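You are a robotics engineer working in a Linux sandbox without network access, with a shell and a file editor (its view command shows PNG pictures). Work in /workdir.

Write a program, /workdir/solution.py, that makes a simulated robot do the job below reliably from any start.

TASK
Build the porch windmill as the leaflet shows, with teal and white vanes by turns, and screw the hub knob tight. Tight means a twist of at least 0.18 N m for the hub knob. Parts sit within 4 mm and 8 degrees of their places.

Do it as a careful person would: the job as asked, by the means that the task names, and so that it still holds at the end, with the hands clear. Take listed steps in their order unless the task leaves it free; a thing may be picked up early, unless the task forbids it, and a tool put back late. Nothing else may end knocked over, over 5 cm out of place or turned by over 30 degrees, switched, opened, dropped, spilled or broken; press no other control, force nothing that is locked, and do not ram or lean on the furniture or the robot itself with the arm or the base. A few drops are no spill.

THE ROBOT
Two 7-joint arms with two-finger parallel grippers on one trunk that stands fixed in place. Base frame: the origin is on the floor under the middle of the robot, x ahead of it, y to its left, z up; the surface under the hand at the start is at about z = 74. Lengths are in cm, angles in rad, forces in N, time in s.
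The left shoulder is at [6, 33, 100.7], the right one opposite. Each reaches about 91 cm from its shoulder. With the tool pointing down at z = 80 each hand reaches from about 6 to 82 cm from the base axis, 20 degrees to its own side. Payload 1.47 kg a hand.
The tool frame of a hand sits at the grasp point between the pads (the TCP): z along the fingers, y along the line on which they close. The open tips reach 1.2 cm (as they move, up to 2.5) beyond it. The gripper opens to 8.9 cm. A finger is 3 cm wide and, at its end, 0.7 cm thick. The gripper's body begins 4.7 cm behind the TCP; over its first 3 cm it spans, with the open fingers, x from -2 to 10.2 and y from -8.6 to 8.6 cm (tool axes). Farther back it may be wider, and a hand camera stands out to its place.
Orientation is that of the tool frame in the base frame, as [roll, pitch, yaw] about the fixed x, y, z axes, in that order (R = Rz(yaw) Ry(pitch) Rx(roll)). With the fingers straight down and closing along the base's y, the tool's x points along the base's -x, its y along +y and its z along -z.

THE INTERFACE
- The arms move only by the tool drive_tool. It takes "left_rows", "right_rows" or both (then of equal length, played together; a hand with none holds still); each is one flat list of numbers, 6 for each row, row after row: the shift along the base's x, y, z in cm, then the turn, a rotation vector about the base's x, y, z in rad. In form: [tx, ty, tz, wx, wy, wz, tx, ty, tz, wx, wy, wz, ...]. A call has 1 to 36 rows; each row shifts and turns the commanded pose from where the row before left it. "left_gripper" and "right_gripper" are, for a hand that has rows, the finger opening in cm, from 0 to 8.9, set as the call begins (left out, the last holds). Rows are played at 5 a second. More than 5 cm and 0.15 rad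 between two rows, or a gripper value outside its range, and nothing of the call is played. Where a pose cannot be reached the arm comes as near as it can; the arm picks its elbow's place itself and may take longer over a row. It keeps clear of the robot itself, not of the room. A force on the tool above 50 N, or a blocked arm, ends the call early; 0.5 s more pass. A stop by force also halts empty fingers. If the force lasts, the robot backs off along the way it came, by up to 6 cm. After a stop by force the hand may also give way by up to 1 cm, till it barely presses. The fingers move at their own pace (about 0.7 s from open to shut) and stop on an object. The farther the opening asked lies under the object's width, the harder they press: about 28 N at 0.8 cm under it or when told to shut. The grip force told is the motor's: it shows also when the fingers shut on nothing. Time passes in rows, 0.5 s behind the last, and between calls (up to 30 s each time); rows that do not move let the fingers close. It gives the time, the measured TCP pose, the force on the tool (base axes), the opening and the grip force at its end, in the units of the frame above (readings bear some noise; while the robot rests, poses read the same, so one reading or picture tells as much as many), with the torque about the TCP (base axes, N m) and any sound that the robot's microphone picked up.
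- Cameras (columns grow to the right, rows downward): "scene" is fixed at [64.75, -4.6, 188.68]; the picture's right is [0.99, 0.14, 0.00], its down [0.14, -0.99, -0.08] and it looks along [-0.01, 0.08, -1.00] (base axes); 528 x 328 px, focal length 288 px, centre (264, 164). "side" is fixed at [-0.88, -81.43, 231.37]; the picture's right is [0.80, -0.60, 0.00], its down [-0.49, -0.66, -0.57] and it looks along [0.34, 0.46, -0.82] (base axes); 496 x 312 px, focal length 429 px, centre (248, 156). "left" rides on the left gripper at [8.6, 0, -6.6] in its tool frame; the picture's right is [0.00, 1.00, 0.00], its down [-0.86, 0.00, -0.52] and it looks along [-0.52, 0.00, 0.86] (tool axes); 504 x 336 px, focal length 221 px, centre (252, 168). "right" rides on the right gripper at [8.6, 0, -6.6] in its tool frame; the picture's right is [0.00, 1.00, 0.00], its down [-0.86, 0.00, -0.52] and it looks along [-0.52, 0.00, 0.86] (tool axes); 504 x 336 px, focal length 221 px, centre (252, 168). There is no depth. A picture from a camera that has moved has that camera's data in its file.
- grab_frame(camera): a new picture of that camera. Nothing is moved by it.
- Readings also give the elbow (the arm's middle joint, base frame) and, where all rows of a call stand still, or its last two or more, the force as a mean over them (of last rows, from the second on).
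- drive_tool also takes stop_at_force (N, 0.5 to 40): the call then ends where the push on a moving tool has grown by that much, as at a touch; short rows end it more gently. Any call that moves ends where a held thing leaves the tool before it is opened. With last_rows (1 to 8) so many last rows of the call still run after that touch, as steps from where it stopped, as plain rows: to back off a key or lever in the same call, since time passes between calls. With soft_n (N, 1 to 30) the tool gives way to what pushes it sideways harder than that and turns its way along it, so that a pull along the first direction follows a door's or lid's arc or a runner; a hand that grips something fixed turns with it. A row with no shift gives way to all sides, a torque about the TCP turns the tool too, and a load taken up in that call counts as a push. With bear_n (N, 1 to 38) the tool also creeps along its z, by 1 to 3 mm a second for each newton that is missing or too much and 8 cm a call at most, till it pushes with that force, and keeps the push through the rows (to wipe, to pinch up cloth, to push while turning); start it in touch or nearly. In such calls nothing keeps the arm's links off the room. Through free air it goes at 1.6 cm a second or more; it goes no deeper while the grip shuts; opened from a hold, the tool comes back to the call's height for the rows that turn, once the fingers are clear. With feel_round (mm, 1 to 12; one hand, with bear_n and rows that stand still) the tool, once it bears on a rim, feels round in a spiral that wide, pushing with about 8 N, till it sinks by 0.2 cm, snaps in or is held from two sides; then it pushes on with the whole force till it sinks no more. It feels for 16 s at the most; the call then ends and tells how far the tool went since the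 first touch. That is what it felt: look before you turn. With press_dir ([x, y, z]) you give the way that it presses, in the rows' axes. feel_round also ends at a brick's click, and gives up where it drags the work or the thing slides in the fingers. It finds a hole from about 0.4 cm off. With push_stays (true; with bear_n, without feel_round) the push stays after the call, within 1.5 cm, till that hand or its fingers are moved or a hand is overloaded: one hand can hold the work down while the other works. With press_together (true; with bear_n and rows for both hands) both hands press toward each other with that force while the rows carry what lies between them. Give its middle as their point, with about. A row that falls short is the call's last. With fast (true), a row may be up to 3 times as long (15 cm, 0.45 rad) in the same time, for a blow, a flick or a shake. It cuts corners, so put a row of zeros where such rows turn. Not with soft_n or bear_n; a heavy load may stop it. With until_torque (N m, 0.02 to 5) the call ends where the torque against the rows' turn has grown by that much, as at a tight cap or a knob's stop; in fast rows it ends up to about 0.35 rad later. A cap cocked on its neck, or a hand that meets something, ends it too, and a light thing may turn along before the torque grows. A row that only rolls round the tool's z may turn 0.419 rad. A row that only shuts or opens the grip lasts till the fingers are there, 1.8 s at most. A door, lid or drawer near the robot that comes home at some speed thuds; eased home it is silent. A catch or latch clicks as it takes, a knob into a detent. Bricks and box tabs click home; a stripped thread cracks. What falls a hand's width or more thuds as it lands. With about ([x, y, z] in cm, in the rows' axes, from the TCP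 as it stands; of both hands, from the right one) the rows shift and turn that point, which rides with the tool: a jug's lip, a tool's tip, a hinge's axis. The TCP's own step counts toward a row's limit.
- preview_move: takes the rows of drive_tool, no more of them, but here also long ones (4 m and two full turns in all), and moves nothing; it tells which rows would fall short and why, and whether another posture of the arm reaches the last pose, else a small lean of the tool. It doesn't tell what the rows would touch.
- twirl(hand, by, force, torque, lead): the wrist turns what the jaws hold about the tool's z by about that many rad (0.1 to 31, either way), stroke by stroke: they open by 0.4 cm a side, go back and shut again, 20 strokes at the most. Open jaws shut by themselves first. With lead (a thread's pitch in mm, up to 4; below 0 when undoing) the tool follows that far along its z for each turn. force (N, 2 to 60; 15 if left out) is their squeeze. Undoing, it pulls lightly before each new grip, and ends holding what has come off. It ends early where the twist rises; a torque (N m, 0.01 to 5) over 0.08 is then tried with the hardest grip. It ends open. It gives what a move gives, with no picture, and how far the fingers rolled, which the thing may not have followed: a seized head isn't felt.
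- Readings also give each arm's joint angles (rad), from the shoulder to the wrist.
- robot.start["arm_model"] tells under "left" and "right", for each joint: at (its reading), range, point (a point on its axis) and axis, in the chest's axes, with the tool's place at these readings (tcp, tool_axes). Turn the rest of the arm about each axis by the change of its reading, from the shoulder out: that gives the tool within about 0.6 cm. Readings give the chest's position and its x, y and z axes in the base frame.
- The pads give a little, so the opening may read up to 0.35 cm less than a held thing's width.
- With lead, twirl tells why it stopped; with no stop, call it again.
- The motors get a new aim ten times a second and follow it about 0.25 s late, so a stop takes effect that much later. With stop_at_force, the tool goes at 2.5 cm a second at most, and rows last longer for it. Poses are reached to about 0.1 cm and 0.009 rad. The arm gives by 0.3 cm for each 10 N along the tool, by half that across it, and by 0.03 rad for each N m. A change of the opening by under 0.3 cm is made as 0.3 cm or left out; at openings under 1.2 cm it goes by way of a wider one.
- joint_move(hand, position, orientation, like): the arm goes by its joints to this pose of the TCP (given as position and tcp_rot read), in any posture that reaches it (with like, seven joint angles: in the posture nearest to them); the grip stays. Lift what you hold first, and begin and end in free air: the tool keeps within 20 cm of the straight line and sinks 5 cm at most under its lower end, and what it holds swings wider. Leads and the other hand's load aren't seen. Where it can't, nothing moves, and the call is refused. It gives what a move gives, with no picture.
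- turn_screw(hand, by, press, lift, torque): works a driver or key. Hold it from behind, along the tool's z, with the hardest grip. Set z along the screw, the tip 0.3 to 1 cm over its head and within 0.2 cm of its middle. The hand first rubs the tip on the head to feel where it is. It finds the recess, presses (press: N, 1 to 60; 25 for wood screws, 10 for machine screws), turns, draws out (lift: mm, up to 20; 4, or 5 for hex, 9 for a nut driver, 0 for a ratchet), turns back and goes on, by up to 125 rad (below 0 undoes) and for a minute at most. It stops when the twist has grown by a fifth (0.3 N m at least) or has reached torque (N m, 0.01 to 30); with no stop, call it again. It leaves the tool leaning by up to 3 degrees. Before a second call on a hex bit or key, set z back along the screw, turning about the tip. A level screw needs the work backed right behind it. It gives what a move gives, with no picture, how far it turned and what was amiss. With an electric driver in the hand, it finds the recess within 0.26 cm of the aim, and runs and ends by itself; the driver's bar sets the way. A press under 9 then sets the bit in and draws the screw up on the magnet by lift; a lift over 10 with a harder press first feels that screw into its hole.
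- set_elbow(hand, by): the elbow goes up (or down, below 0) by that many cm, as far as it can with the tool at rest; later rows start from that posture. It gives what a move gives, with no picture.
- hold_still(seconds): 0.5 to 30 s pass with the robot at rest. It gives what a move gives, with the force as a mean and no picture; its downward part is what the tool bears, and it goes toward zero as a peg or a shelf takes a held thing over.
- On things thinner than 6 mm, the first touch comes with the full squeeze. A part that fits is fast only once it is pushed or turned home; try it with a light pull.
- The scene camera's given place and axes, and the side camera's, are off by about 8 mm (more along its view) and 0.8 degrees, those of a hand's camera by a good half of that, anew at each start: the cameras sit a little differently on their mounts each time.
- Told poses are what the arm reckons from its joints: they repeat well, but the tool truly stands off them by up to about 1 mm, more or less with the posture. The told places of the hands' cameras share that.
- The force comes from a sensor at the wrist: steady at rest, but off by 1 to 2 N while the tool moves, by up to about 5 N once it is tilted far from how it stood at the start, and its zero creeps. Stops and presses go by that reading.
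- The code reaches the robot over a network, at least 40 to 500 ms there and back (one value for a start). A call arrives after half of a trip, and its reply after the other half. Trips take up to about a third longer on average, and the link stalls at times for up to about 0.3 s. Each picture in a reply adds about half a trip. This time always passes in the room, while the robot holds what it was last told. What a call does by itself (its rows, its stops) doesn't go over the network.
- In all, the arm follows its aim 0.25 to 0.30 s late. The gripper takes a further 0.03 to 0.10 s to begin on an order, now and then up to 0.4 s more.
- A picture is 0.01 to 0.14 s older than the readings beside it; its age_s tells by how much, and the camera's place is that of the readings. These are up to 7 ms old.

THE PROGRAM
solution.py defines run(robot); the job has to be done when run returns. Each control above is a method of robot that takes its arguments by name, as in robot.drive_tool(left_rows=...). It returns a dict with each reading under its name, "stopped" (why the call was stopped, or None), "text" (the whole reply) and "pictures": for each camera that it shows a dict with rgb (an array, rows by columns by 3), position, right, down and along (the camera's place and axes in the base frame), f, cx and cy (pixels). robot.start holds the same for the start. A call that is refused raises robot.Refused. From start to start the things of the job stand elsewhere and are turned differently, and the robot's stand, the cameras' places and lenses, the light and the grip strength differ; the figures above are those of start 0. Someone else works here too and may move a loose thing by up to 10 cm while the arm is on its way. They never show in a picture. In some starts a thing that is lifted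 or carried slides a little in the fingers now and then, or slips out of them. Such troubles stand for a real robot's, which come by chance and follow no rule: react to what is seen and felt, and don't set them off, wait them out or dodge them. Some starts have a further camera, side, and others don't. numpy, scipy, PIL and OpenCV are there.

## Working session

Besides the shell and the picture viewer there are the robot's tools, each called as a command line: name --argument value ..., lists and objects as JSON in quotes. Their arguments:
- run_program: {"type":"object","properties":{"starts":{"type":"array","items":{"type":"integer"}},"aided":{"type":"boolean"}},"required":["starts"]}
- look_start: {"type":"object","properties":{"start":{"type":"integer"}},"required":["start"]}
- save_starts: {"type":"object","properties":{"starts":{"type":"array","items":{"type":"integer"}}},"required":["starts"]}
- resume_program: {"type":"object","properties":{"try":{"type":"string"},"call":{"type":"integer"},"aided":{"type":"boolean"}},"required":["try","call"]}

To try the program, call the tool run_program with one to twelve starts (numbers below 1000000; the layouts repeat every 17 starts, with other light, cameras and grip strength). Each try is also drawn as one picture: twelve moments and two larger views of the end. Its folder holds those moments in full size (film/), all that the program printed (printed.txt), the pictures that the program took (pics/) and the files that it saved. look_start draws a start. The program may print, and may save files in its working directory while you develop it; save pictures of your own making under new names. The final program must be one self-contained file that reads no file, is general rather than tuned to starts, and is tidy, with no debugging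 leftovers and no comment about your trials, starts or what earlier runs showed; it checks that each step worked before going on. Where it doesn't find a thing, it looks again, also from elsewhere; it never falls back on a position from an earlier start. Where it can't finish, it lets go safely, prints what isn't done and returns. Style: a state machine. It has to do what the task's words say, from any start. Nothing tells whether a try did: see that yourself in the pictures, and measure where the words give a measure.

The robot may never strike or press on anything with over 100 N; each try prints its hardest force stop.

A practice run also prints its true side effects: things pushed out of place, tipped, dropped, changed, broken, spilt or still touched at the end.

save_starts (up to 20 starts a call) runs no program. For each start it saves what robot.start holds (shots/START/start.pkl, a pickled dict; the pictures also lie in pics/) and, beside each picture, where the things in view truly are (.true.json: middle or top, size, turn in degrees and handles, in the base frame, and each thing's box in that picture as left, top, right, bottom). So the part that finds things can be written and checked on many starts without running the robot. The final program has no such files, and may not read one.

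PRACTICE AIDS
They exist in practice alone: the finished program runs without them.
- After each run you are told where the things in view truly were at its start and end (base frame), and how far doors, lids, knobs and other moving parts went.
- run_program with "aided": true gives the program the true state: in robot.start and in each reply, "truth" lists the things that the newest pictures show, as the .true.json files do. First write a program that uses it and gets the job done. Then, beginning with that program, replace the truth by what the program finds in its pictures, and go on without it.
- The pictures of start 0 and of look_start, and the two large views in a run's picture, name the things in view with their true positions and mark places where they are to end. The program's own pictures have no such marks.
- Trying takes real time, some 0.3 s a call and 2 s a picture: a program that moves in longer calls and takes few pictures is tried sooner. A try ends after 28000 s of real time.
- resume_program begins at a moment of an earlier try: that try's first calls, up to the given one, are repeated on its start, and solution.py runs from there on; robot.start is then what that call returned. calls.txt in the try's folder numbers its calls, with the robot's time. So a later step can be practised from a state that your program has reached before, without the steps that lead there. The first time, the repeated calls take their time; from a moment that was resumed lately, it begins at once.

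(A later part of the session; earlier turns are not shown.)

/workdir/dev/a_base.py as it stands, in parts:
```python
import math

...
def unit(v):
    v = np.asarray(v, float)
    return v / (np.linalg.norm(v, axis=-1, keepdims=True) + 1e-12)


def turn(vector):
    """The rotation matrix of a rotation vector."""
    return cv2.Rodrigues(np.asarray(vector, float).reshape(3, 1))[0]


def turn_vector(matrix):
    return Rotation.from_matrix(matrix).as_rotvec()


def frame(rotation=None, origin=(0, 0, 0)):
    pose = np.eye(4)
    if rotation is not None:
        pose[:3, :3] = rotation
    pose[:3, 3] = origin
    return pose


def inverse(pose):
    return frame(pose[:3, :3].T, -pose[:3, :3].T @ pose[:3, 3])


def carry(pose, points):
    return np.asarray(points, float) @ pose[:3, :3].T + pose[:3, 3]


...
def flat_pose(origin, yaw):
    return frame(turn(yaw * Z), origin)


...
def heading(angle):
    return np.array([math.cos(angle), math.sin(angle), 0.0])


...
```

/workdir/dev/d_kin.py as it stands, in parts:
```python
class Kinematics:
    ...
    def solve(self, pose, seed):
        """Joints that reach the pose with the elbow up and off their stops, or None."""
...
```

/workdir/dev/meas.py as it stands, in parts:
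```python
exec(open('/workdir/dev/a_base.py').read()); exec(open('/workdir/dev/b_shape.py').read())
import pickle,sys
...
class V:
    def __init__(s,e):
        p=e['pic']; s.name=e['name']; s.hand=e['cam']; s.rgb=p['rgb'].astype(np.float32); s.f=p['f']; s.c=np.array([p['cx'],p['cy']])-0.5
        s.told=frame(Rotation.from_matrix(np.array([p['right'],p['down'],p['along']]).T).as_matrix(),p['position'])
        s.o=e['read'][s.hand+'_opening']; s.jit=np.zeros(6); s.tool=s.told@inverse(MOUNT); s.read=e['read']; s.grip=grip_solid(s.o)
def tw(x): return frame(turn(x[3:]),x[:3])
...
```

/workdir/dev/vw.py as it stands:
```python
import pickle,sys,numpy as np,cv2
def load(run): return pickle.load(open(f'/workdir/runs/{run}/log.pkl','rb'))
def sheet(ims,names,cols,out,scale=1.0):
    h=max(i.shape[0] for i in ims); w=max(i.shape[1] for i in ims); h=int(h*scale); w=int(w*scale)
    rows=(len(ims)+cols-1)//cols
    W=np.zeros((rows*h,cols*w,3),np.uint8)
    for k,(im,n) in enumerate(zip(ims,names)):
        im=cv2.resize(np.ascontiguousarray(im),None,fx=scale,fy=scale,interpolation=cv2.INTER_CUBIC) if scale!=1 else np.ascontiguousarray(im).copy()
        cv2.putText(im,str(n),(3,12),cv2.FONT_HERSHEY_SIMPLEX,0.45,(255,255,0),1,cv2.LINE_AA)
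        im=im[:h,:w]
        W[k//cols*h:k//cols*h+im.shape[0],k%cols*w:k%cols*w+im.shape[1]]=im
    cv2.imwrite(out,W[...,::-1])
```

```bash
cd /workdir; cp dev/b_shape.py dev/old_shape.py; sed -i 's#dev/b_shape.py#dev/old_shape.py#' dev/meas.py
cat > dev/b_shape.py <<'E'


# ---------------------------------------------------------------- shapes

BEECH, PAINT, WALNUT, RED, DARK = range(5)
# For each material, a mix of red, green and blue that is greater on the part than beside it:
# at its outline, and where a lit face meets a side wall.
OUTLINE_MIX = np.array([[1, 0, 0], [0, 0, 1], [1, 0, 0], [1, -1, 0], [-0.4, -0.6, 0]], np.float32)
CREASE_MIX = np.array([[1, 0, 0], [0, 0, 1], [1, 0, 0], [1, -1, 0], [0.6, 0.6, 0.6]], np.float32)


def arc(radius, start=0.0, end=2 * math.pi, centre=(0.0, 0.0), count=24):
    """Points along a circle; a whole circle does not repeat its first point."""
    angles = np.linspace(start, end, count, endpoint=abs(end - start) < 6.28)
    return np.array(centre) + radius * np.c_[np.cos(angles), np.sin(angles)]


def box(x0, x1, y0, y1):
    (x0, x1), (y0, y1) = sorted((x0, x1)), sorted((y0, y1))
    return np.array([[x0, y0], [x1, y0], [x1, y1], [x0, y1]], float)


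def spun(outline, angle):
    return np.asarray(outline) @ turn(angle * Z)[:2, :2].T


def raised(outline, z):
    return np.c_[outline, np.full(len(outline), z)]


def pieces(length, spacing):
    count = max(1, int(round(length / spacing)))
    return (np.arange(count) + 0.5) / count


class Shape:
    """A rigid thing made of prisms: points on its edges, its top faces, and convex solids."""

    def __init__(self):
        self.edges = np.zeros((0, 4, 3))  # point, its face's normal, the way out of that face, next face's normal
        self.stuff = np.zeros(0, int)
        self.tops = []
        self.solids = []
        self.corners = np.zeros((0, 3))

    def prism(self, outline, z0, z1, stuff, spacing, holes=(), place=np.eye(4), taper=1.0, foot=True, solid=True):
        """Outlines run anticlockwise. Without foot the prism stands on another and shows no lower edge."""
        loops = [np.asarray(outline, float)] + [np.asarray(hole, float)[::-1] for hole in holes]
        rows = []
        for loop in loops:
            low, high = raised(loop, z0), raised(loop * taper, z1)
            runs = np.roll(low, -1, 0) - low
            outs, walls = np.cross(unit(runs), Z), unit(np.cross(runs, high - low))
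            for index, (run, out, wall) in enumerate(zip(runs, outs, walls)):
                after, up = (index + 1) % len(loop), np.cross(wall, unit(run))
                for part in pieces(np.linalg.norm(run), spacing):
                    top, bottom = high[index] + part * taper * run, low[index] + part * run
                    rows += [(top, Z, out, wall), (top, wall, up, Z)]
                    rows += [(bottom, -Z, out, wall), (bottom, wall, -up, -Z)] if foot else []
                for corner, way, beside in ((index, -unit(run), index - 1), (after, unit(run), after)):
                    for part in pieces(z1 - z0, 1.5 * spacing):
                        rows.append((low[corner] + part * (high[corner] - low[corner]), wall, way, walls[beside]))
        rows = np.array(rows) @ place[:3, :3].T
        rows[:, 0] += place[:3, 3]
        self.edges = np.concatenate([self.edges, rows])
        self.stuff = np.r_[self.stuff, np.full(len(rows), stuff)]
        self.tops.append([carry(place, raised(loop, z1)) for loop in loops])
        self.corners = np.r_[self.corners, carry(place, np.r_[raised(loops[0], z0), raised(loops[0] * taper, z1)])]
        return self.block(loops[0] * taper, z0, z1, place) if solid else self

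    def block(self, outline, z0, z1, place=np.eye(4)):
        """Add a solid over a convex outline."""
        low = raised(outline[::max(1, len(outline) // 12)], z0)
        normals = np.r_[np.cross(unit(np.roll(low, -1, 0) - low), Z), [Z, -Z]] @ place[:3, :3].T
        points = carry(place, np.r_[low, [z1 * Z, z0 * Z]])
        self.solids.append(np.c_[normals, np.sum(normals * points, 1)])
        return self

    def hides(self, pose, eye, points, margin):
        """Which points the shape, grown by the margin, hides from the eye."""
        local = inverse(pose)
        eye, points = carry(local, eye), carry(local, points)
        hidden = np.zeros(len(points), bool)
        for planes in self.solids:
            room = planes[:, 3] + margin - planes[:, :3] @ eye
            rate = (points - eye) @ planes[:, :3].T
            meets = room / np.where(np.abs(rate) < 1e-9, 1e-9, rate)
            enters = np.where(rate <= -1e-9, meets, 0.0).max(1)
            leaves = np.where(rate > -1e-9, meets, 1.0).min(1)
            hidden |= enters < np.minimum(leaves, 1.0)
        return hidden


EIGHTH = math.pi / 4
BOARD_THICKNESS = 0.9
WHEEL_TOP, HUB_TOP, HUB_RADIUS, STUD_TOP, KEYHOLE_RADIUS = 0.8, 2.6, 4.4, 7.6, 2.6


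def windows(outer, inner, half_spoke, first):
    """The eight openings between a wheel's spokes."""
    far, near = math.asin(half_spoke / outer), math.asin(half_spoke / inner)
    window = np.r_[arc(outer, far, EIGHTH - far, count=7), arc(inner, EIGHTH - near, near, count=4)]
    return [spun(window, first + k * EIGHTH) for k in range(8)]


def back_shape():
    """The wooden wheel with its slotted hub and stud; a keyhole opens along x."""
    mouth, throat = math.asin(0.4 / HUB_RADIUS), math.asin(0.4 / 0.66)
    sector = np.r_[arc(0.66, -throat, throat - 2 * math.pi, (KEYHOLE_RADIUS, 0), 11),
                   arc(HUB_RADIUS, mouth, EIGHTH - mouth, count=6)]
    shape = Shape().prism(arc(10.99, count=96), 0, WHEEL_TOP, WALNUT, 0.6, windows(9.58, 4.1, 0.61, 0), solid=False)
    shape.prism(np.concatenate([spun(sector, k * EIGHTH) for k in range(8)]), WHEEL_TOP, HUB_TOP, WALNUT, 0.3,
                foot=False, solid=False)
    return shape.block(arc(HUB_RADIUS), 0, HUB_TOP).block(arc(0.45), HUB_TOP, STUD_TOP)


def vane_shape():
    """A vane from the foot of its bulb outward along x: bulb, neck, shank and pitched blade."""
    throat = math.asin(0.355 / 0.6)
    root = np.r_[arc(0.6, throat, 2 * math.pi - throat, count=18), [[2.2, -0.355], [2.2, 0.355]]]
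    blade = [[4.4, -1.71], [11.08, -3.4], [11.59, 0], [11.08, 3.4], [4.4, 1.71]]
    shape = Shape().prism(root, 0, 1.66, BEECH, 0.18, solid=False)
    shape.block(arc(0.6), 0, 1.66).block(box(0, 2.1, -0.355, 0.355), 0, 1.66)
    shape.prism(box(2.07, 4.35, -0.635, 0.635), 0, 1.66, PAINT, 0.18)
    return shape.prism(blade, -0.4, 0, PAINT, 0.3, place=frame(turn(0.337 * X), [0, 0, 1.55]))


def hoop_shape():
    """The spoked hoop; x lies midway between two spokes."""
    shape = Shape().prism(arc(9.28, count=72), 0.8, 1.2, DARK, 0.7, windows(8.68, 3.0, 0.21, EIGHTH / 2), solid=False)
    shape.prism(arc(4.39, count=48), 0, 0.8, DARK, 0.5)
    return shape.prism(arc(1.8, count=36), 1.2, 2.4, DARK, 0.3, [arc(0.45, count=20)], foot=False)


def disc_shape():
    return Shape().prism(arc(2.9, count=72), 0, 1.0, PAINT, 0.3, [arc(0.45, count=20)])


def star_shape():
    """The star, with a point along x."""
    outline = [(1.57 if k % 2 else 2.93) * heading(k * math.pi / 5)[:2] for k in range(10)]
    shape = Shape().prism(outline, 0, 0.9, RED, 0.2, [arc(0.44, count=20)], solid=False)
    for k in range(5):
        shape.block(spun([[0, 0], outline[-1], outline[0], outline[1]], 0.4 * math.pi * k), 0, 0.9)
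    return shape


def knob_shape():
    """The knob: a collar, a twelve-sided head with a corner along x, and a bevelled top."""
    shape = Shape().prism(arc(0.8, count=24), 0, 0.75, DARK, 0.2)
    shape.prism(arc(1.34, count=12), 0.75, 1.8, DARK, 0.15)
    return shape.prism(arc(1.32, count=36), 1.8, 2.1, DARK, 0.2, taper=0.82, foot=False)


FINGER_HALF, PAD_HALF, WIDE_OPEN = 1.58, 1.45, 8.9


def tip_reach(opening):
    """How far the finger tips stand beyond the TCP; their links swing them out as they shut."""
    return math.sqrt(5.5 ** 2 - (opening / 2 - 0.9) ** 2) - 3.15


def finger_blocks(opening):
    """The fingers in the tool frame, as (x half-width, y from, y to, z from, z to) on one side."""
    tip, inner = tip_reach(opening), opening / 2
    return [(PAD_HALF, inner, inner + 0.18, tip - 4.9, tip),
            (FINGER_HALF, inner + 0.18, inner + 0.7, tip - 4.7, tip - 0.03),
            (0.8, inner + 0.7, inner + 1.39, tip - 4.7, tip - 1.05),
            (1.9, inner + 0.1, inner + 2.2, tip - 7.0, tip - 4.6),
            (1.9, inner + 0.1, inner + 3.6, tip - 10.0, tip - 6.2)]


@functools.lru_cache(64)
def finger_shape(opening):
    shape = Shape()
    for index, (half, y0, y1, z0, z1) in enumerate(finger_blocks(opening)):
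        for side in (1, -1):
            outline = box(-half, half, side * y0, side * y1)
            if index < 2:
                shape.prism(outline, z1 - 3.8, z1, DARK, 0.15, foot=False, solid=False)
            shape.block(outline, z0, z1)
    return shape
E
cat > dev/c_view.py <<'E'


# ---------------------------------------------------------------- pictures

MOUNT = frame(np.array([Y, [-0.8559, 0, -0.5171], [-0.5171, 0, 0.8559]]).T, [8.64, 0, -6.62])
BOARD_GREEN = np.array([85, 111, 92], np.float32)


class Camera:
    """What is learnt about a hand's camera: how it sits on its mount, and its colour cast."""

    def __init__(self):
        self.correction = np.eye(4)
        self.gains = None


class View:
    """One picture of a hand's camera."""

    def __init__(self, picture, camera, opening):
        self.camera = camera
        self.opening = opening
        self.rgb = np.asarray(picture["rgb"], np.float32)[..., :3]
        self.size = np.array(self.rgb.shape[1::-1])
        self.focal, self.centre = picture["f"], np.array([picture["cx"], picture["cy"]]) - 0.5
        axes = np.array([picture["right"], picture["down"], picture["along"]]).T
        self.told = frame(Rotation.from_matrix(axes).as_matrix(), picture["position"])
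        self.tool = self.told @ inverse(MOUNT)

    @property
    def pose(self):
        return self.told @ self.camera.correction

    def project(self, points):
        local = carry(inverse(self.pose), points)
        return local[..., :2] / np.maximum(local[..., 2:], 0.5) * self.focal + self.centre

    def shows(self, points, border=2.0, screens=(), margin=0.15):
        """Which points lie in the picture and behind neither the fingers nor the screens."""
        pixels = self.project(points)
        seen = np.all((pixels > border) & (pixels < self.size - 1 - border), 1)
        for shape, pose in [(finger_shape(round(self.opening, 1)), self.tool), *screens]:
            seen[seen] = ~shape.hides(pose, self.pose[:3, 3], points[seen], margin)
        return seen

    @functools.cached_property
    def colours(self):
        """A mask for each colour, after the cast has been taken out by the board's green."""
        smooth = cv2.GaussianBlur(self.rgb, (0, 0), 0.7) + 1
        red, green, blue = smooth.transpose(2, 0, 1)
        board = (green > 1.12 * red) & (green < 1.8 * red) & (green > 1.02 * blue) & (green > 40)
        if board.mean() > (0.02 if self.camera.gains is None else 0.3):
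            self.camera.gains = BOARD_GREEN / np.median(smooth[board], 0)
        smooth = smooth * (1.0 if self.camera.gains is None else self.camera.gains)
        red, green, blue = np.log(smooth).transpose(2, 0, 1)
        warm, cool, light = red - green, blue - green, np.log(smooth.max(2) / BOARD_GREEN[1])
        burnt = self.rgb.min(2) > 235
        grey = (warm > -0.12) & (warm < 0.17) & (cool > -0.26) & (cool < 0.12)
        masks = {"green": (warm > -0.5) & (warm <= -0.12) & (cool > -0.38) & (cool < -0.05) & ~burnt,
                 "wood": (warm > 0.08) & (warm < 0.45) & (cool > -0.62) & (cool < -0.17) & ~(grey & (light > 0.3)),
                 "teal": (warm < -0.55) & (cool > -0.15),
                 "red": (warm > 0.55) & (cool > -0.45),
                 "pale": (grey & (light > -0.1)) | burnt,
                 "dark": (np.abs(warm) < 0.16) & (cool > -0.17) & (light < -0.2) | (light < -1.3)}
        return {name: mask.astype(np.float32) for name, mask in masks.items()}

    def sample(self, image, points):
        pixels = self.project(points).astype(np.float32).reshape(-1, points.shape[-2], 2)
        return cv2.remap(image, pixels[..., 0], pixels[..., 1], cv2.INTER_LINEAR).reshape(points.shape[:-1])

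    def edge_offsets(self, shape, pose, reach, screens=(), colour=None, fingers=False):
        """Look across a shape's edges, reach pixels either way, for the edges in the picture.

        Gives the edge points, how each one's offset changes as it moves, the offsets and their
        strengths. With a colour, the outline of that colour's mask is sought instead.
        """
        rows = shape.edges @ pose[:3, :3].T
        points, normals, outs, besides = rows[:, 0] + pose[:3, 3], rows[:, 1], rows[:, 2], rows[:, 3]
        eye = self.pose[:3, 3]
        sight = unit(eye - points)
        facing = np.sum(normals * sight, 1)
        outline = (facing > 0) & (np.sum(besides * sight, 1) <= 0)
        lit = (facing > 0.15) & (normals[:, 2] > 0.5)
        crease = lit & ~outline & (normals[:, 2] > besides[:, 2] + 0.3) & (np.sum(normals * besides, 1) < 0.75)
        if colour:
            used = outline & (shape.stuff != BEECH)
        elif fingers:
            used = outline
        else:
            used = crease | outline & (lit | (shape.stuff == DARK))
        index = np.nonzero(used)[0]
        if not fingers:
            index = index[self.shows(points[index], reach + 2, screens)]
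        index = index[~shape.hides(pose, eye, points[index] + 0.04 * outs[index], -0.02)]
        if len(index) < 3:
            return np.zeros((0, 3)), np.zeros((0, 3)), np.zeros(0), np.zeros(0)
        points, outs = points[index], outs[index]
        pixels = self.project(points)
        along = unit(self.project(points + 0.01 * np.cross(normals[index], outs)) - pixels)
        across = along[:, ::-1] * [1, -1]
        across *= np.sign(np.sum(across * (self.project(points + 0.01 * outs) - pixels), 1))[:, None]

        steps = np.arange(-reach - 1, reach + 1.01, 0.5)
        profile = 0.0
        for side in (-1, 0, 1):
            grid = (pixels[:, None] + steps[:, None] * across[:, None] + side * along[:, None]).astype(np.float32)
            taken = cv2.remap(self.colours[colour] if colour else self.rgb, grid[..., 0], grid[..., 1], cv2.INTER_LINEAR)
            profile = profile + taken / 3
        if colour:
            profile = 40 * profile
        else:
            mix = np.where(outline[index, None], OUTLINE_MIX[shape.stuff[index]], CREASE_MIX[shape.stuff[index]])
            profile = np.einsum("nsc,nc->ns", profile, mix)
        fall = profile[:, :-2] - profile[:, 2:]
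        fall[:, 1:-1] = (fall[:, :-2] + 2 * fall[:, 1:-1] + fall[:, 2:]) / 4
        before, here, after, steps = fall[:, :-2], fall[:, 1:-1], fall[:, 2:], steps[2:-2]
        merit = np.sqrt(np.where((here >= before) & (here > after), np.maximum(here, 0), 0))
        merit *= np.exp(-0.5 * (steps / (0.8 * reach)) ** 2)
        best = np.arange(len(index)), merit.argmax(1)
        bend = np.minimum(before[best] - 2 * here[best] + after[best], -1e-6)
        offsets = steps[best[1]] + 0.5 * np.clip(0.5 * (before[best] - after[best]) / bend, -0.5, 0.5)
        strengths = np.where(merit[best] > 0, np.clip((here[best] - 2) / 8, 0, 1), 0)

        local = carry(inverse(self.pose), points)
        slopes = np.c_[across, -np.sum(across * local[:, :2], 1) / local[:, 2]] * self.focal / local[:, 2:]
        return points, slopes @ self.pose[:3, :3].T, offsets, strengths


def twist_rows(pose, points, slopes):
    """How the offsets change as the points shift and turn with a pose, in that pose's own axes."""
    slopes = slopes @ pose[:3, :3]
    return np.c_[slopes, np.cross(carry(inverse(pose), points), slopes)]


def twisted(pose, twist):
    return pose @ frame(turn(twist[3:]), twist[:3])


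def twist_between(pose, other):
    step = inverse(pose) @ other
    return np.r_[step[:3, 3], turn_vector(step[:3, :3])]


def trust(offsets, strengths, reach):
    return strengths / (1 + (offsets / (0.2 * reach)) ** 2) / (0.2 * reach + 0.2) ** 2


def fit_pose(shape, pose, views, reaches, spread, screens=(), colour=None, anchor=None):
    """Move a shape till its edges lie on the pictures' edges.

    Spread tells how far (cm, rad; along its own axes) it may be expected to lie from the anchor.
    """
    anchor = pose if anchor is None else anchor
    stiffness = np.asarray(spread, float) ** -2
    for reach in reaches:
        found = [view.edge_offsets(shape, pose, reach, screens, colour) for view in views]
        points, slopes, offsets, strengths = (np.concatenate(column) for column in zip(*found))
        rows, home = twist_rows(pose, points, slopes), twist_between(pose, anchor)
        twist = np.zeros(6)
        for scale in (2.5, 1.5, 1.0):
            weighted = rows.T * trust(offsets - rows @ twist, strengths, scale * reach)
            twist = np.linalg.solve(weighted @ rows + np.diag(stiffness), weighted @ offsets + stiffness * home)
        pose = twisted(pose, twist)
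    return pose


def agreement(shape, pose, views, screens=(), within=0.8):
    """The share of a shape's visible edge points that have an edge in the pictures."""
    found = [view.edge_offsets(shape, pose, 2, screens) for view in views]
    offsets, strengths = (np.concatenate([row[k] for row in found]) for k in (2, 3))
    return float(np.sum(np.minimum(2 * strengths, 1) * (np.abs(offsets) < within)) / max(len(offsets), 30))


def calibrate(views, shape, pose):
    """Find how the cameras sit, from their own fingers and a shape that stands level; gives its pose."""
    cameras = list({id(view.camera): view.camera for view in views}.values())
    for reach in (14, 12, 10, 8, 6, 5, 4, 3, 2, 2, 2):
        size = 6 + 6 * len(cameras)
        matrix = np.diag(np.r_[[0.1] * 3, 1e10, 1e10, 1.0, np.tile([4.0] * 3 + [1e4] * 3, len(cameras))])
        vector = np.zeros(size)
        for view in views:
            column = 6 + 6 * cameras.index(view.camera)
            for fingers in (True, False):
                thing = (finger_shape(round(view.opening, 2)), view.tool) if fingers else (shape, pose)
                points, slopes, offsets, strengths = view.edge_offsets(*thing, reach, fingers=fingers)
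                rows = np.zeros((len(points), size))
                rows[:, column:column + 6] = -twist_rows(view.pose, points, slopes)
                if not fingers:
                    rows[:, :6] = twist_rows(pose, points, slopes)
                weighted = rows.T * trust(offsets, strengths, 1.5 * reach)
                matrix += weighted @ rows
                vector += weighted @ offsets
        step = np.linalg.solve(matrix, vector).reshape(-1, 6)
        pose = twisted(pose, step[0])
        for camera, twist in zip(cameras, step[1:]):
            camera.correction = twisted(camera.correction, twist)
    return pose
E
sed -i 's/^import math$/import functools\nimport math/' dev/a_base.py
cat > dev/env.py <<'E'
import sys,pickle,glob,time,os
sys.path.insert(0,'/workdir/dev')
for _f in sorted(glob.glob('/workdir/dev/[a-k]_*.py')): exec(compile(open(_f).read(),_f,'exec'))
from vw import *
np.set_printoptions(precision=3,suppress=True,linewidth=200)
def views_of(L,cams=None):
    cams=cams or {'left':Camera(),'right':Camera()}; out=[]
    for e in L:
        if e['cam'] in cams:
            v=View(e['pic'],cams[e['cam']],e['read'][e['cam']+'_opening']); v.name=e['name']; v.hand=e['cam']; out.append(v)
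    return out,cams
def truth_of(L):
    T={}
    for e in L:
        for t in e['truth'] or []:
            if not any(k[0]==t['name'] and np.linalg.norm(np.array(k[1])-t['centre'])<1 for k in T): T[(t['name'],tuple(t['centre']))]=t
    return list(T.values())
def overlay(v,things,sc=3,crop=True,**k):
    im=cv2.resize(np.clip(255*(v.rgb/255)**.7,0,255).astype(np.uint8),None,fx=sc,fy=sc,interpolation=cv2.INTER_CUBIC); U=[]
    for shape,pose in things:
        P,g,o,w=v.edge_offsets(shape,pose,2,**k); uv=v.project(P); U.append(uv)
        for a,b,ww in zip(uv,o,w): cv2.circle(im,tuple(int(x) for x in ((a+.5)*sc-.5)*16),14,(255,255,0) if ww>.2 and abs(b)<.8 else (255,0,255),-1,cv2.LINE_AA,4)
    U=np.concatenate(U)
    if not crop or not len(U): return im
    lo=np.maximum(U.min(0)-12,0).astype(int)*sc; hi=(U.max(0)+12).astype(int)*sc
    return im[lo[1]:hi[1],lo[0]:hi[0]]
E
cat > dev/t_cal.py <<'E'
exec(open('/workdir/dev/env.py').read())
def show(c): return np.r_[c[:3,3],np.degrees(turn_vector(c[:3,:3]))]
cal,_,bp=pickle.load(open('/workdir/tmp/cal2.pkl','rb'))
V,cams=views_of(load('004_start0')); B=back_shape()
for h in cal: print('ref',h,show(cal[h]))
for names in (('180_-28',),('0_0','180_0'),('90_0','-90_0')):
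    for c in cams.values(): c.correction=np.eye(4)
    vs=[v for v in V if v.name.startswith('back') and v.name.split('_',2)[2] in names]
    p=calibrate(vs,B,flat_pose([63.6,2.3,75],0)); print(names,p[:3,3],*[show(c.correction) for c in cams.values()],sep='\n   ')
for r in sorted(glob.glob('/workdir/runs/005*')):
    L=load(os.path.basename(r)); V,cams=views_of(L); t=[t for t in truth_of(L) if t['name']=='windmill back'][0]
    t0=time.time(); p=calibrate(V,B,flat_pose([t['centre'][0]+.3,t['centre'][1]-.3,75],math.radians(t['yaw']+90)))
    print(r[-2:],p[:3,3]-[*t['centre'][:2],74.9],*[show(c.correction) for c in cams.values()],[round(agreement(B,p,[v]),2) for v in V],round(time.time()-t0,1))
E
python3 dev/t_cal.py
```

```text
ref left [ 0.091 -0.195  0.044 -0.13   0.046  0.322]
ref right [-0.397 -0.245 -0.087  0.795 -0.206  0.314]
('180_-28',)
   [63.428  2.108 74.965]
   [ 0.127 -0.198  0.014 -0.126 -0.066  0.491]
   [-0.405 -0.216 -0.142  0.758 -0.106  0.488]
('0_0', '180_0')
   [63.469  2.117 74.988]
   [ 0.122 -0.225  0.036 -0.271 -0.057  0.466]
   [-0.378 -0.207 -0.163  0.84  -0.267  0.441]
('90_0', '-90_0')
   [63.465  2.114 74.99 ]
   [ 0.117 -0.221  0.036 -0.243 -0.033  0.449]
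   [-0.379 -0.21  -0.161  0.832 -0.254  0.432]
19 [-0.051 -0.055 -0.007] [ 0.691  0.039 -0.027 -0.24   0.083  0.42 ] [-0.199 -0.329 -0.106 -0.284  0.15   0.554] [0.97, 0.99, 0.96, 1.0, 0.98, 0.0] 0.3
20 [ 0.128 -0.263  0.419] [-0.365  0.485  0.037 -0.03   1.026 -0.54 ] [-0.079 -0.136  0.987 -0.82  -0.58  -0.14 ] [0.0, 0.92, 0.93, 0.89, 0.97, 0.0] 0.3
24 [ 0.035 -0.076  0.073] [ 0.245  0.312  0.116  0.318  0.073 -0.117] [-0.344 -0.135  0.973  0.214 -0.195  0.011] [0.0, 0.99, 0.97, 0.97, 0.97, 1.0] 0.3
25 [-0.013 -0.     0.041] [0.163 0.427 0.027 0.317 0.572 0.214] [-0.007 -0.493 -0.895  0.053 -0.231 -0.092] [0.97, 0.99, 0.97, 0.98, 0.99, 0.0] 0.3
28 [-0.009 -0.074  0.022] [-0.287 -0.04  -0.936 -0.182 -0.11  -0.191] [-0.371  0.558 -0.329 -0.082 -0.209  0.295] [1.0, 0.99, 0.95, 1.0, 0.98, 0.0] 0.3
30 [ 0.057 -0.196  0.544] [-0.458  0.048  0.042  0.856  1.056 -0.208] [-0.375 -0.463  0.223  0.232 -0.745 -0.094] [0.0, 0.99, 0.94, 0.98, 0.96, 1.0] 0.3
32 [-0.01   0.029  0.037] [-0.222  0.099 -0.483  0.039  0.555 -0.254] [-0.235 -0.018 -0.718  0.188  0.022  0.279] [0.97, 0.98, 0.94, 0.99, 0.97, 0.0] 0.3
33 [ 0.009 -0.06   0.135] [-0.222 -0.031 -0.489  0.27   0.141  0.077] [ 0.235 -0.504  0.092  0.471 -0.263  0.114] [0.97, 0.99, 0.95, 0.99, 0.98, 0.0] 0.3
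```

```bash
cd /workdir && ls dev runs tmp shots | head -120 && cat dev/a_base.py dev/b_shape.py
```

```text
dev:
a_base.py
b_shape.py
c_view.py
col.py
d_kin.py
env.py
kin0.py
m1.py
m2.py
m3.py
meas.py
old_shape.py
p1.py
p2.py
p3.py
p4.py
probe_lib.py
t_cal.py
t_kin.py
vw.py

runs:
002_start0
003_start0
004_start0
005_start19
005_start20
005_start24
005_start25
005_start28
005_start30
005_start32
005_start33

shots:
0
1
10
11
12
13
14
15
16
2
3
4
5
6
7
8
9

tmp:
a.png
b.png
cal.pkl
cal2.pkl
s0_left.png
s0_right.png
s0_scene.png
s0_side.png
scenes0.png
scenes1.png
import functools
import math

import cv2
import numpy as np
from scipy.spatial.transform import Rotation

X, Y, Z = np.eye(3)


def unit(v):
    v = np.asarray(v, float)
    return v / (np.linalg.norm(v, axis=-1, keepdims=True) + 1e-12)


def turn(vector):
    """The rotation matrix of a rotation vector."""
    return cv2.Rodrigues(np.asarray(vector, float).reshape(3, 1))[0]


def turn_vector(matrix):
    return Rotation.from_matrix(matrix).as_rotvec()


def frame(rotation=None, origin=(0, 0, 0)):
    pose = np.eye(4)
    if rotation is not None:
        pose[:3, :3] = rotation
    pose[:3, 3] = origin
    return pose


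def inverse(pose):
    return frame(pose[:3, :3].T, -pose[:3, :3].T @ pose[:3, 3])


def carry(pose, points):
    return np.asarray(points, float) @ pose[:3, :3].T + pose[:3, 3]


def shifted(pose, by):
    return frame(pose[:3, :3], pose[:3, 3] + by)


def flat_pose(origin, yaw):
    return frame(turn(yaw * Z), origin)


def yaw_of(pose):
    return math.atan2(pose[1, 0], pose[0, 0])


def tilt_of(pose):
    return math.acos(min(1.0, max(-1.0, pose[2, 2])))


def wrap(angle, period=2 * math.pi):
    return (angle + period / 2) % period - period / 2


def heading(angle):
    return np.array([math.cos(angle), math.sin(angle), 0.0])


def tool_axes(yaw, lean=0.0):
    """Fingers down, the camera looking toward yaw, the tips leaning that way by lean."""
    return turn(yaw * Z) @ turn(-lean * Y) @ np.diag([-1.0, 1.0, -1.0])


# ---------------------------------------------------------------- shapes

BEECH, PAINT, WALNUT, RED, DARK = range(5)
# For each material, a mix of red, green and blue that is greater on the part than beside it:
# at its outline, and where a lit face meets a side wall.
OUTLINE_MIX = np.array([[1, 0, 0], [0, 0, 1], [1, 0, 0], [1, -1, 0], [-0.4, -0.6, 0]], np.float32)
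CREASE_MIX = np.array([[1, 0, 0], [0, 0, 1], [1, 0, 0], [1, -1, 0], [0.6, 0.6, 0.6]], np.float32)


def arc(radius, start=0.0, end=2 * math.pi, centre=(0.0, 0.0), count=24):
    """Points along a circle; a whole circle does not repeat its first point."""
    angles = np.linspace(start, end, count, endpoint=abs(end - start) < 6.28)
    return np.array(centre) + radius * np.c_[np.cos(angles), np.sin(angles)]


def box(x0, x1, y0, y1):
    (x0, x1), (y0, y1) = sorted((x0, x1)), sorted((y0, y1))
    return np.array([[x0, y0], [x1, y0], [x1, y1], [x0, y1]], float)


def spun(outline, angle):
    return np.asarray(outline) @ turn(angle * Z)[:2, :2].T


def raised(outline, z):
    return np.c_[outline, np.full(len(outline), z)]


def pieces(length, spacing):
    count = max(1, int(round(length / spacing)))
    return (np.arange(count) + 0.5) / count


class Shape:
    """A rigid thing made of prisms: points on its edges, its top faces, and convex solids."""

    def __init__(self):
        self.edges = np.zeros((0, 4, 3))  # point, its face's normal, the way out of that face, next face's normal
        self.stuff = np.zeros(0, int)
        self.tops = []
        self.solids = []
        self.corners = np.zeros((0, 3))

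    def prism(self, outline, z0, z1, stuff, spacing, holes=(), place=np.eye(4), taper=1.0, foot=True, solid=True):
        """Outlines run anticlockwise. Without foot the prism stands on another and shows no lower edge."""
        loops = [np.asarray(outline, float)] + [np.asarray(hole, float)[::-1] for hole in holes]
        rows = []
        for loop in loops:
            low, high = raised(loop, z0), raised(loop * taper, z1)
            runs = np.roll(low, -1, 0) - low
            outs, walls = np.cross(unit(runs), Z), unit(np.cross(runs, high - low))
            for index, (run, out, wall) in enumerate(zip(runs, outs, walls)):
                after, up = (index + 1) % len(loop), np.cross(wall, unit(run))
                for part in pieces(np.linalg.norm(run), spacing):
                    top, bottom = high[index] + part * taper * run, low[index] + part * run
                    rows += [(top, Z, out, wall), (top, wall, up, Z)]
                    rows += [(bottom, -Z, out, wall), (bottom, wall, -up, -Z)] if foot else []
                for corner, way, beside in ((index, -unit(run), index - 1), (after, unit(run), after)):
                    for part in pieces(z1 - z0, 1.5 * spacing):
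                        rows.append((low[corner] + part * (high[corner] - low[corner]), wall, way, walls[beside]))
        rows = np.array(rows) @ place[:3, :3].T
        rows[:, 0] += place[:3, 3]
        self.edges = np.concatenate([self.edges, rows])
        self.stuff = np.r_[self.stuff, np.full(len(rows), stuff)]
        self.tops.append([carry(place, raised(loop, z1)) for loop in loops])
        self.corners = np.r_[self.corners, carry(place, np.r_[raised(loops[0], z0), raised(loops[0] * taper, z1)])]
        return self.block(loops[0] * taper, z0, z1, place) if solid else self

    def block(self, outline, z0, z1, place=np.eye(4)):
        """Add a solid over a convex outline."""
        low = raised(outline[::max(1, len(outline) // 12)], z0)
        normals = np.r_[np.cross(unit(np.roll(low, -1, 0) - low), Z), [Z, -Z]] @ place[:3, :3].T
        points = carry(place, np.r_[low, [z1 * Z, z0 * Z]])
        self.solids.append(np.c_[normals, np.sum(normals * points, 1)])
        return self

    def hides(self, pose, eye, points, margin):
        """Which points the shape, grown by the margin, hides from the eye."""
        local = inverse(pose)
        eye, points = carry(local, eye), carry(local, points)
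        hidden = np.zeros(len(points), bool)
        for planes in self.solids:
            room = planes[:, 3] + margin - planes[:, :3] @ eye
            rate = (points - eye) @ planes[:, :3].T
            meets = room / np.where(np.abs(rate) < 1e-9, 1e-9, rate)
            enters = np.where(rate <= -1e-9, meets, 0.0).max(1)
            leaves = np.where(rate > -1e-9, meets, 1.0).min(1)
            hidden |= enters < np.minimum(leaves, 1.0)
        return hidden


EIGHTH = math.pi / 4
BOARD_THICKNESS = 0.9
WHEEL_TOP, HUB_TOP, HUB_RADIUS, STUD_TOP, KEYHOLE_RADIUS = 0.8, 2.6, 4.4, 7.6, 2.6


def windows(outer, inner, half_spoke, first):
    """The eight openings between a wheel's spokes."""
    far, near = math.asin(half_spoke / outer), math.asin(half_spoke / inner)
    window = np.r_[arc(outer, far, EIGHTH - far, count=7), arc(inner, EIGHTH - near, near, count=4)]
    return [spun(window, first + k * EIGHTH) for k in range(8)]


def back_shape():
    """The wooden wheel with its slotted hub and stud; a keyhole opens along x."""
    mouth, throat = math.asin(0.4 / HUB_RADIUS), math.asin(0.4 / 0.66)
    sector = np.r_[arc(0.66, -throat, throat - 2 * math.pi, (KEYHOLE_RADIUS, 0), 11),
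                   arc(HUB_RADIUS, mouth, EIGHTH - mouth, count=6)]
    shape = Shape().prism(arc(10.99, count=96), 0, WHEEL_TOP, WALNUT, 0.6, windows(9.58, 4.1, 0.61, 0), solid=False)
    shape.prism(np.concatenate([spun(sector, k * EIGHTH) for k in range(8)]), WHEEL_TOP, HUB_TOP, WALNUT, 0.3,
                foot=False, solid=False)
    return shape.block(arc(HUB_RADIUS), 0, HUB_TOP).block(arc(0.45), HUB_TOP, STUD_TOP)


def vane_shape():
    """A vane from the foot of its bulb outward along x: bulb, neck, shank and pitched blade."""
    throat = math.asin(0.355 / 0.6)
    root = np.r_[arc(0.6, throat, 2 * math.pi - throat, count=18), [[2.2, -0.355], [2.2, 0.355]]]
    blade = [[4.4, -1.71], [11.08, -3.4], [11.59, 0], [11.08, 3.4], [4.4, 1.71]]
    shape = Shape().prism(root, 0, 1.66, BEECH, 0.18, solid=False)
    shape.block(arc(0.6), 0, 1.66).block(box(0, 2.1, -0.355, 0.355), 0, 1.66)
    shape.prism(box(2.07, 4.35, -0.635, 0.635), 0, 1.66, PAINT, 0.18)
    return shape.prism(blade, -0.4, 0, PAINT, 0.3, place=frame(turn(0.337 * X), [0, 0, 1.55]))


def hoop_shape():
    """The spoked hoop; x lies midway between two spokes."""
    shape = Shape().prism(arc(9.28, count=72), 0.8, 1.2, DARK, 0.7, windows(8.68, 3.0, 0.21, EIGHTH / 2), solid=False)
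    shape.prism(arc(4.39, count=48), 0, 0.8, DARK, 0.5)
    return shape.prism(arc(1.8, count=36), 1.2, 2.4, DARK, 0.3, [arc(0.45, count=20)], foot=False)


def disc_shape():
    return Shape().prism(arc(2.9, count=72), 0, 1.0, PAINT, 0.3, [arc(0.45, count=20)])


def star_shape():
    """The star, with a point along x."""
    outline = [(1.57 if k % 2 else 2.93) * heading(k * math.pi / 5)[:2] for k in range(10)]
    shape = Shape().prism(outline, 0, 0.9, RED, 0.2, [arc(0.44, count=20)], solid=False)
    for k in range(5):
        shape.block(spun([[0, 0], outline[-1], outline[0], outline[1]], 0.4 * math.pi * k), 0, 0.9)
    return shape


def knob_shape():
    """The knob: a collar, a twelve-sided head with a corner along x, and a bevelled top."""
    shape = Shape().prism(arc(0.8, count=24), 0, 0.75, DARK, 0.2)
    shape.prism(arc(1.34, count=12), 0.75, 1.8, DARK, 0.15)
    return shape.prism(arc(1.32, count=36), 1.8, 2.1, DARK, 0.2, taper=0.82, foot=False)


FINGER_HALF, PAD_HALF, WIDE_OPEN = 1.58, 1.45, 8.9


def tip_reach(opening):
    """How far the finger tips stand beyond the TCP; their links swing them out as they shut."""
    return math.sqrt(5.5 ** 2 - (opening / 2 - 0.9) ** 2) - 3.15


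def finger_blocks(opening):
    """The fingers in the tool frame, as (x half-width, y from, y to, z from, z to) on one side."""
    tip, inner = tip_reach(opening), opening / 2
    return [(PAD_HALF, inner, inner + 0.18, tip - 4.9, tip),
            (FINGER_HALF, inner + 0.18, inner + 0.7, tip - 4.7, tip - 0.03),
            (0.8, inner + 0.7, inner + 1.39, tip - 4.7, tip - 1.05),
            (1.9, inner + 0.1, inner + 2.2, tip - 7.0, tip - 4.6),
            (1.9, inner + 0.1, inner + 3.6, tip - 10.0, tip - 6.2)]


@functools.lru_cache(64)
def finger_shape(opening):
    shape = Shape()
    for index, (half, y0, y1, z0, z1) in enumerate(finger_blocks(opening)):
        for side in (1, -1):
            outline = box(-half, half, side * y0, side * y1)
            if index < 2:
                shape.prism(outline, z1 - 3.8, z1, DARK, 0.15, foot=False, solid=False)
            shape.block(outline, z0, z1)
    return shape
```

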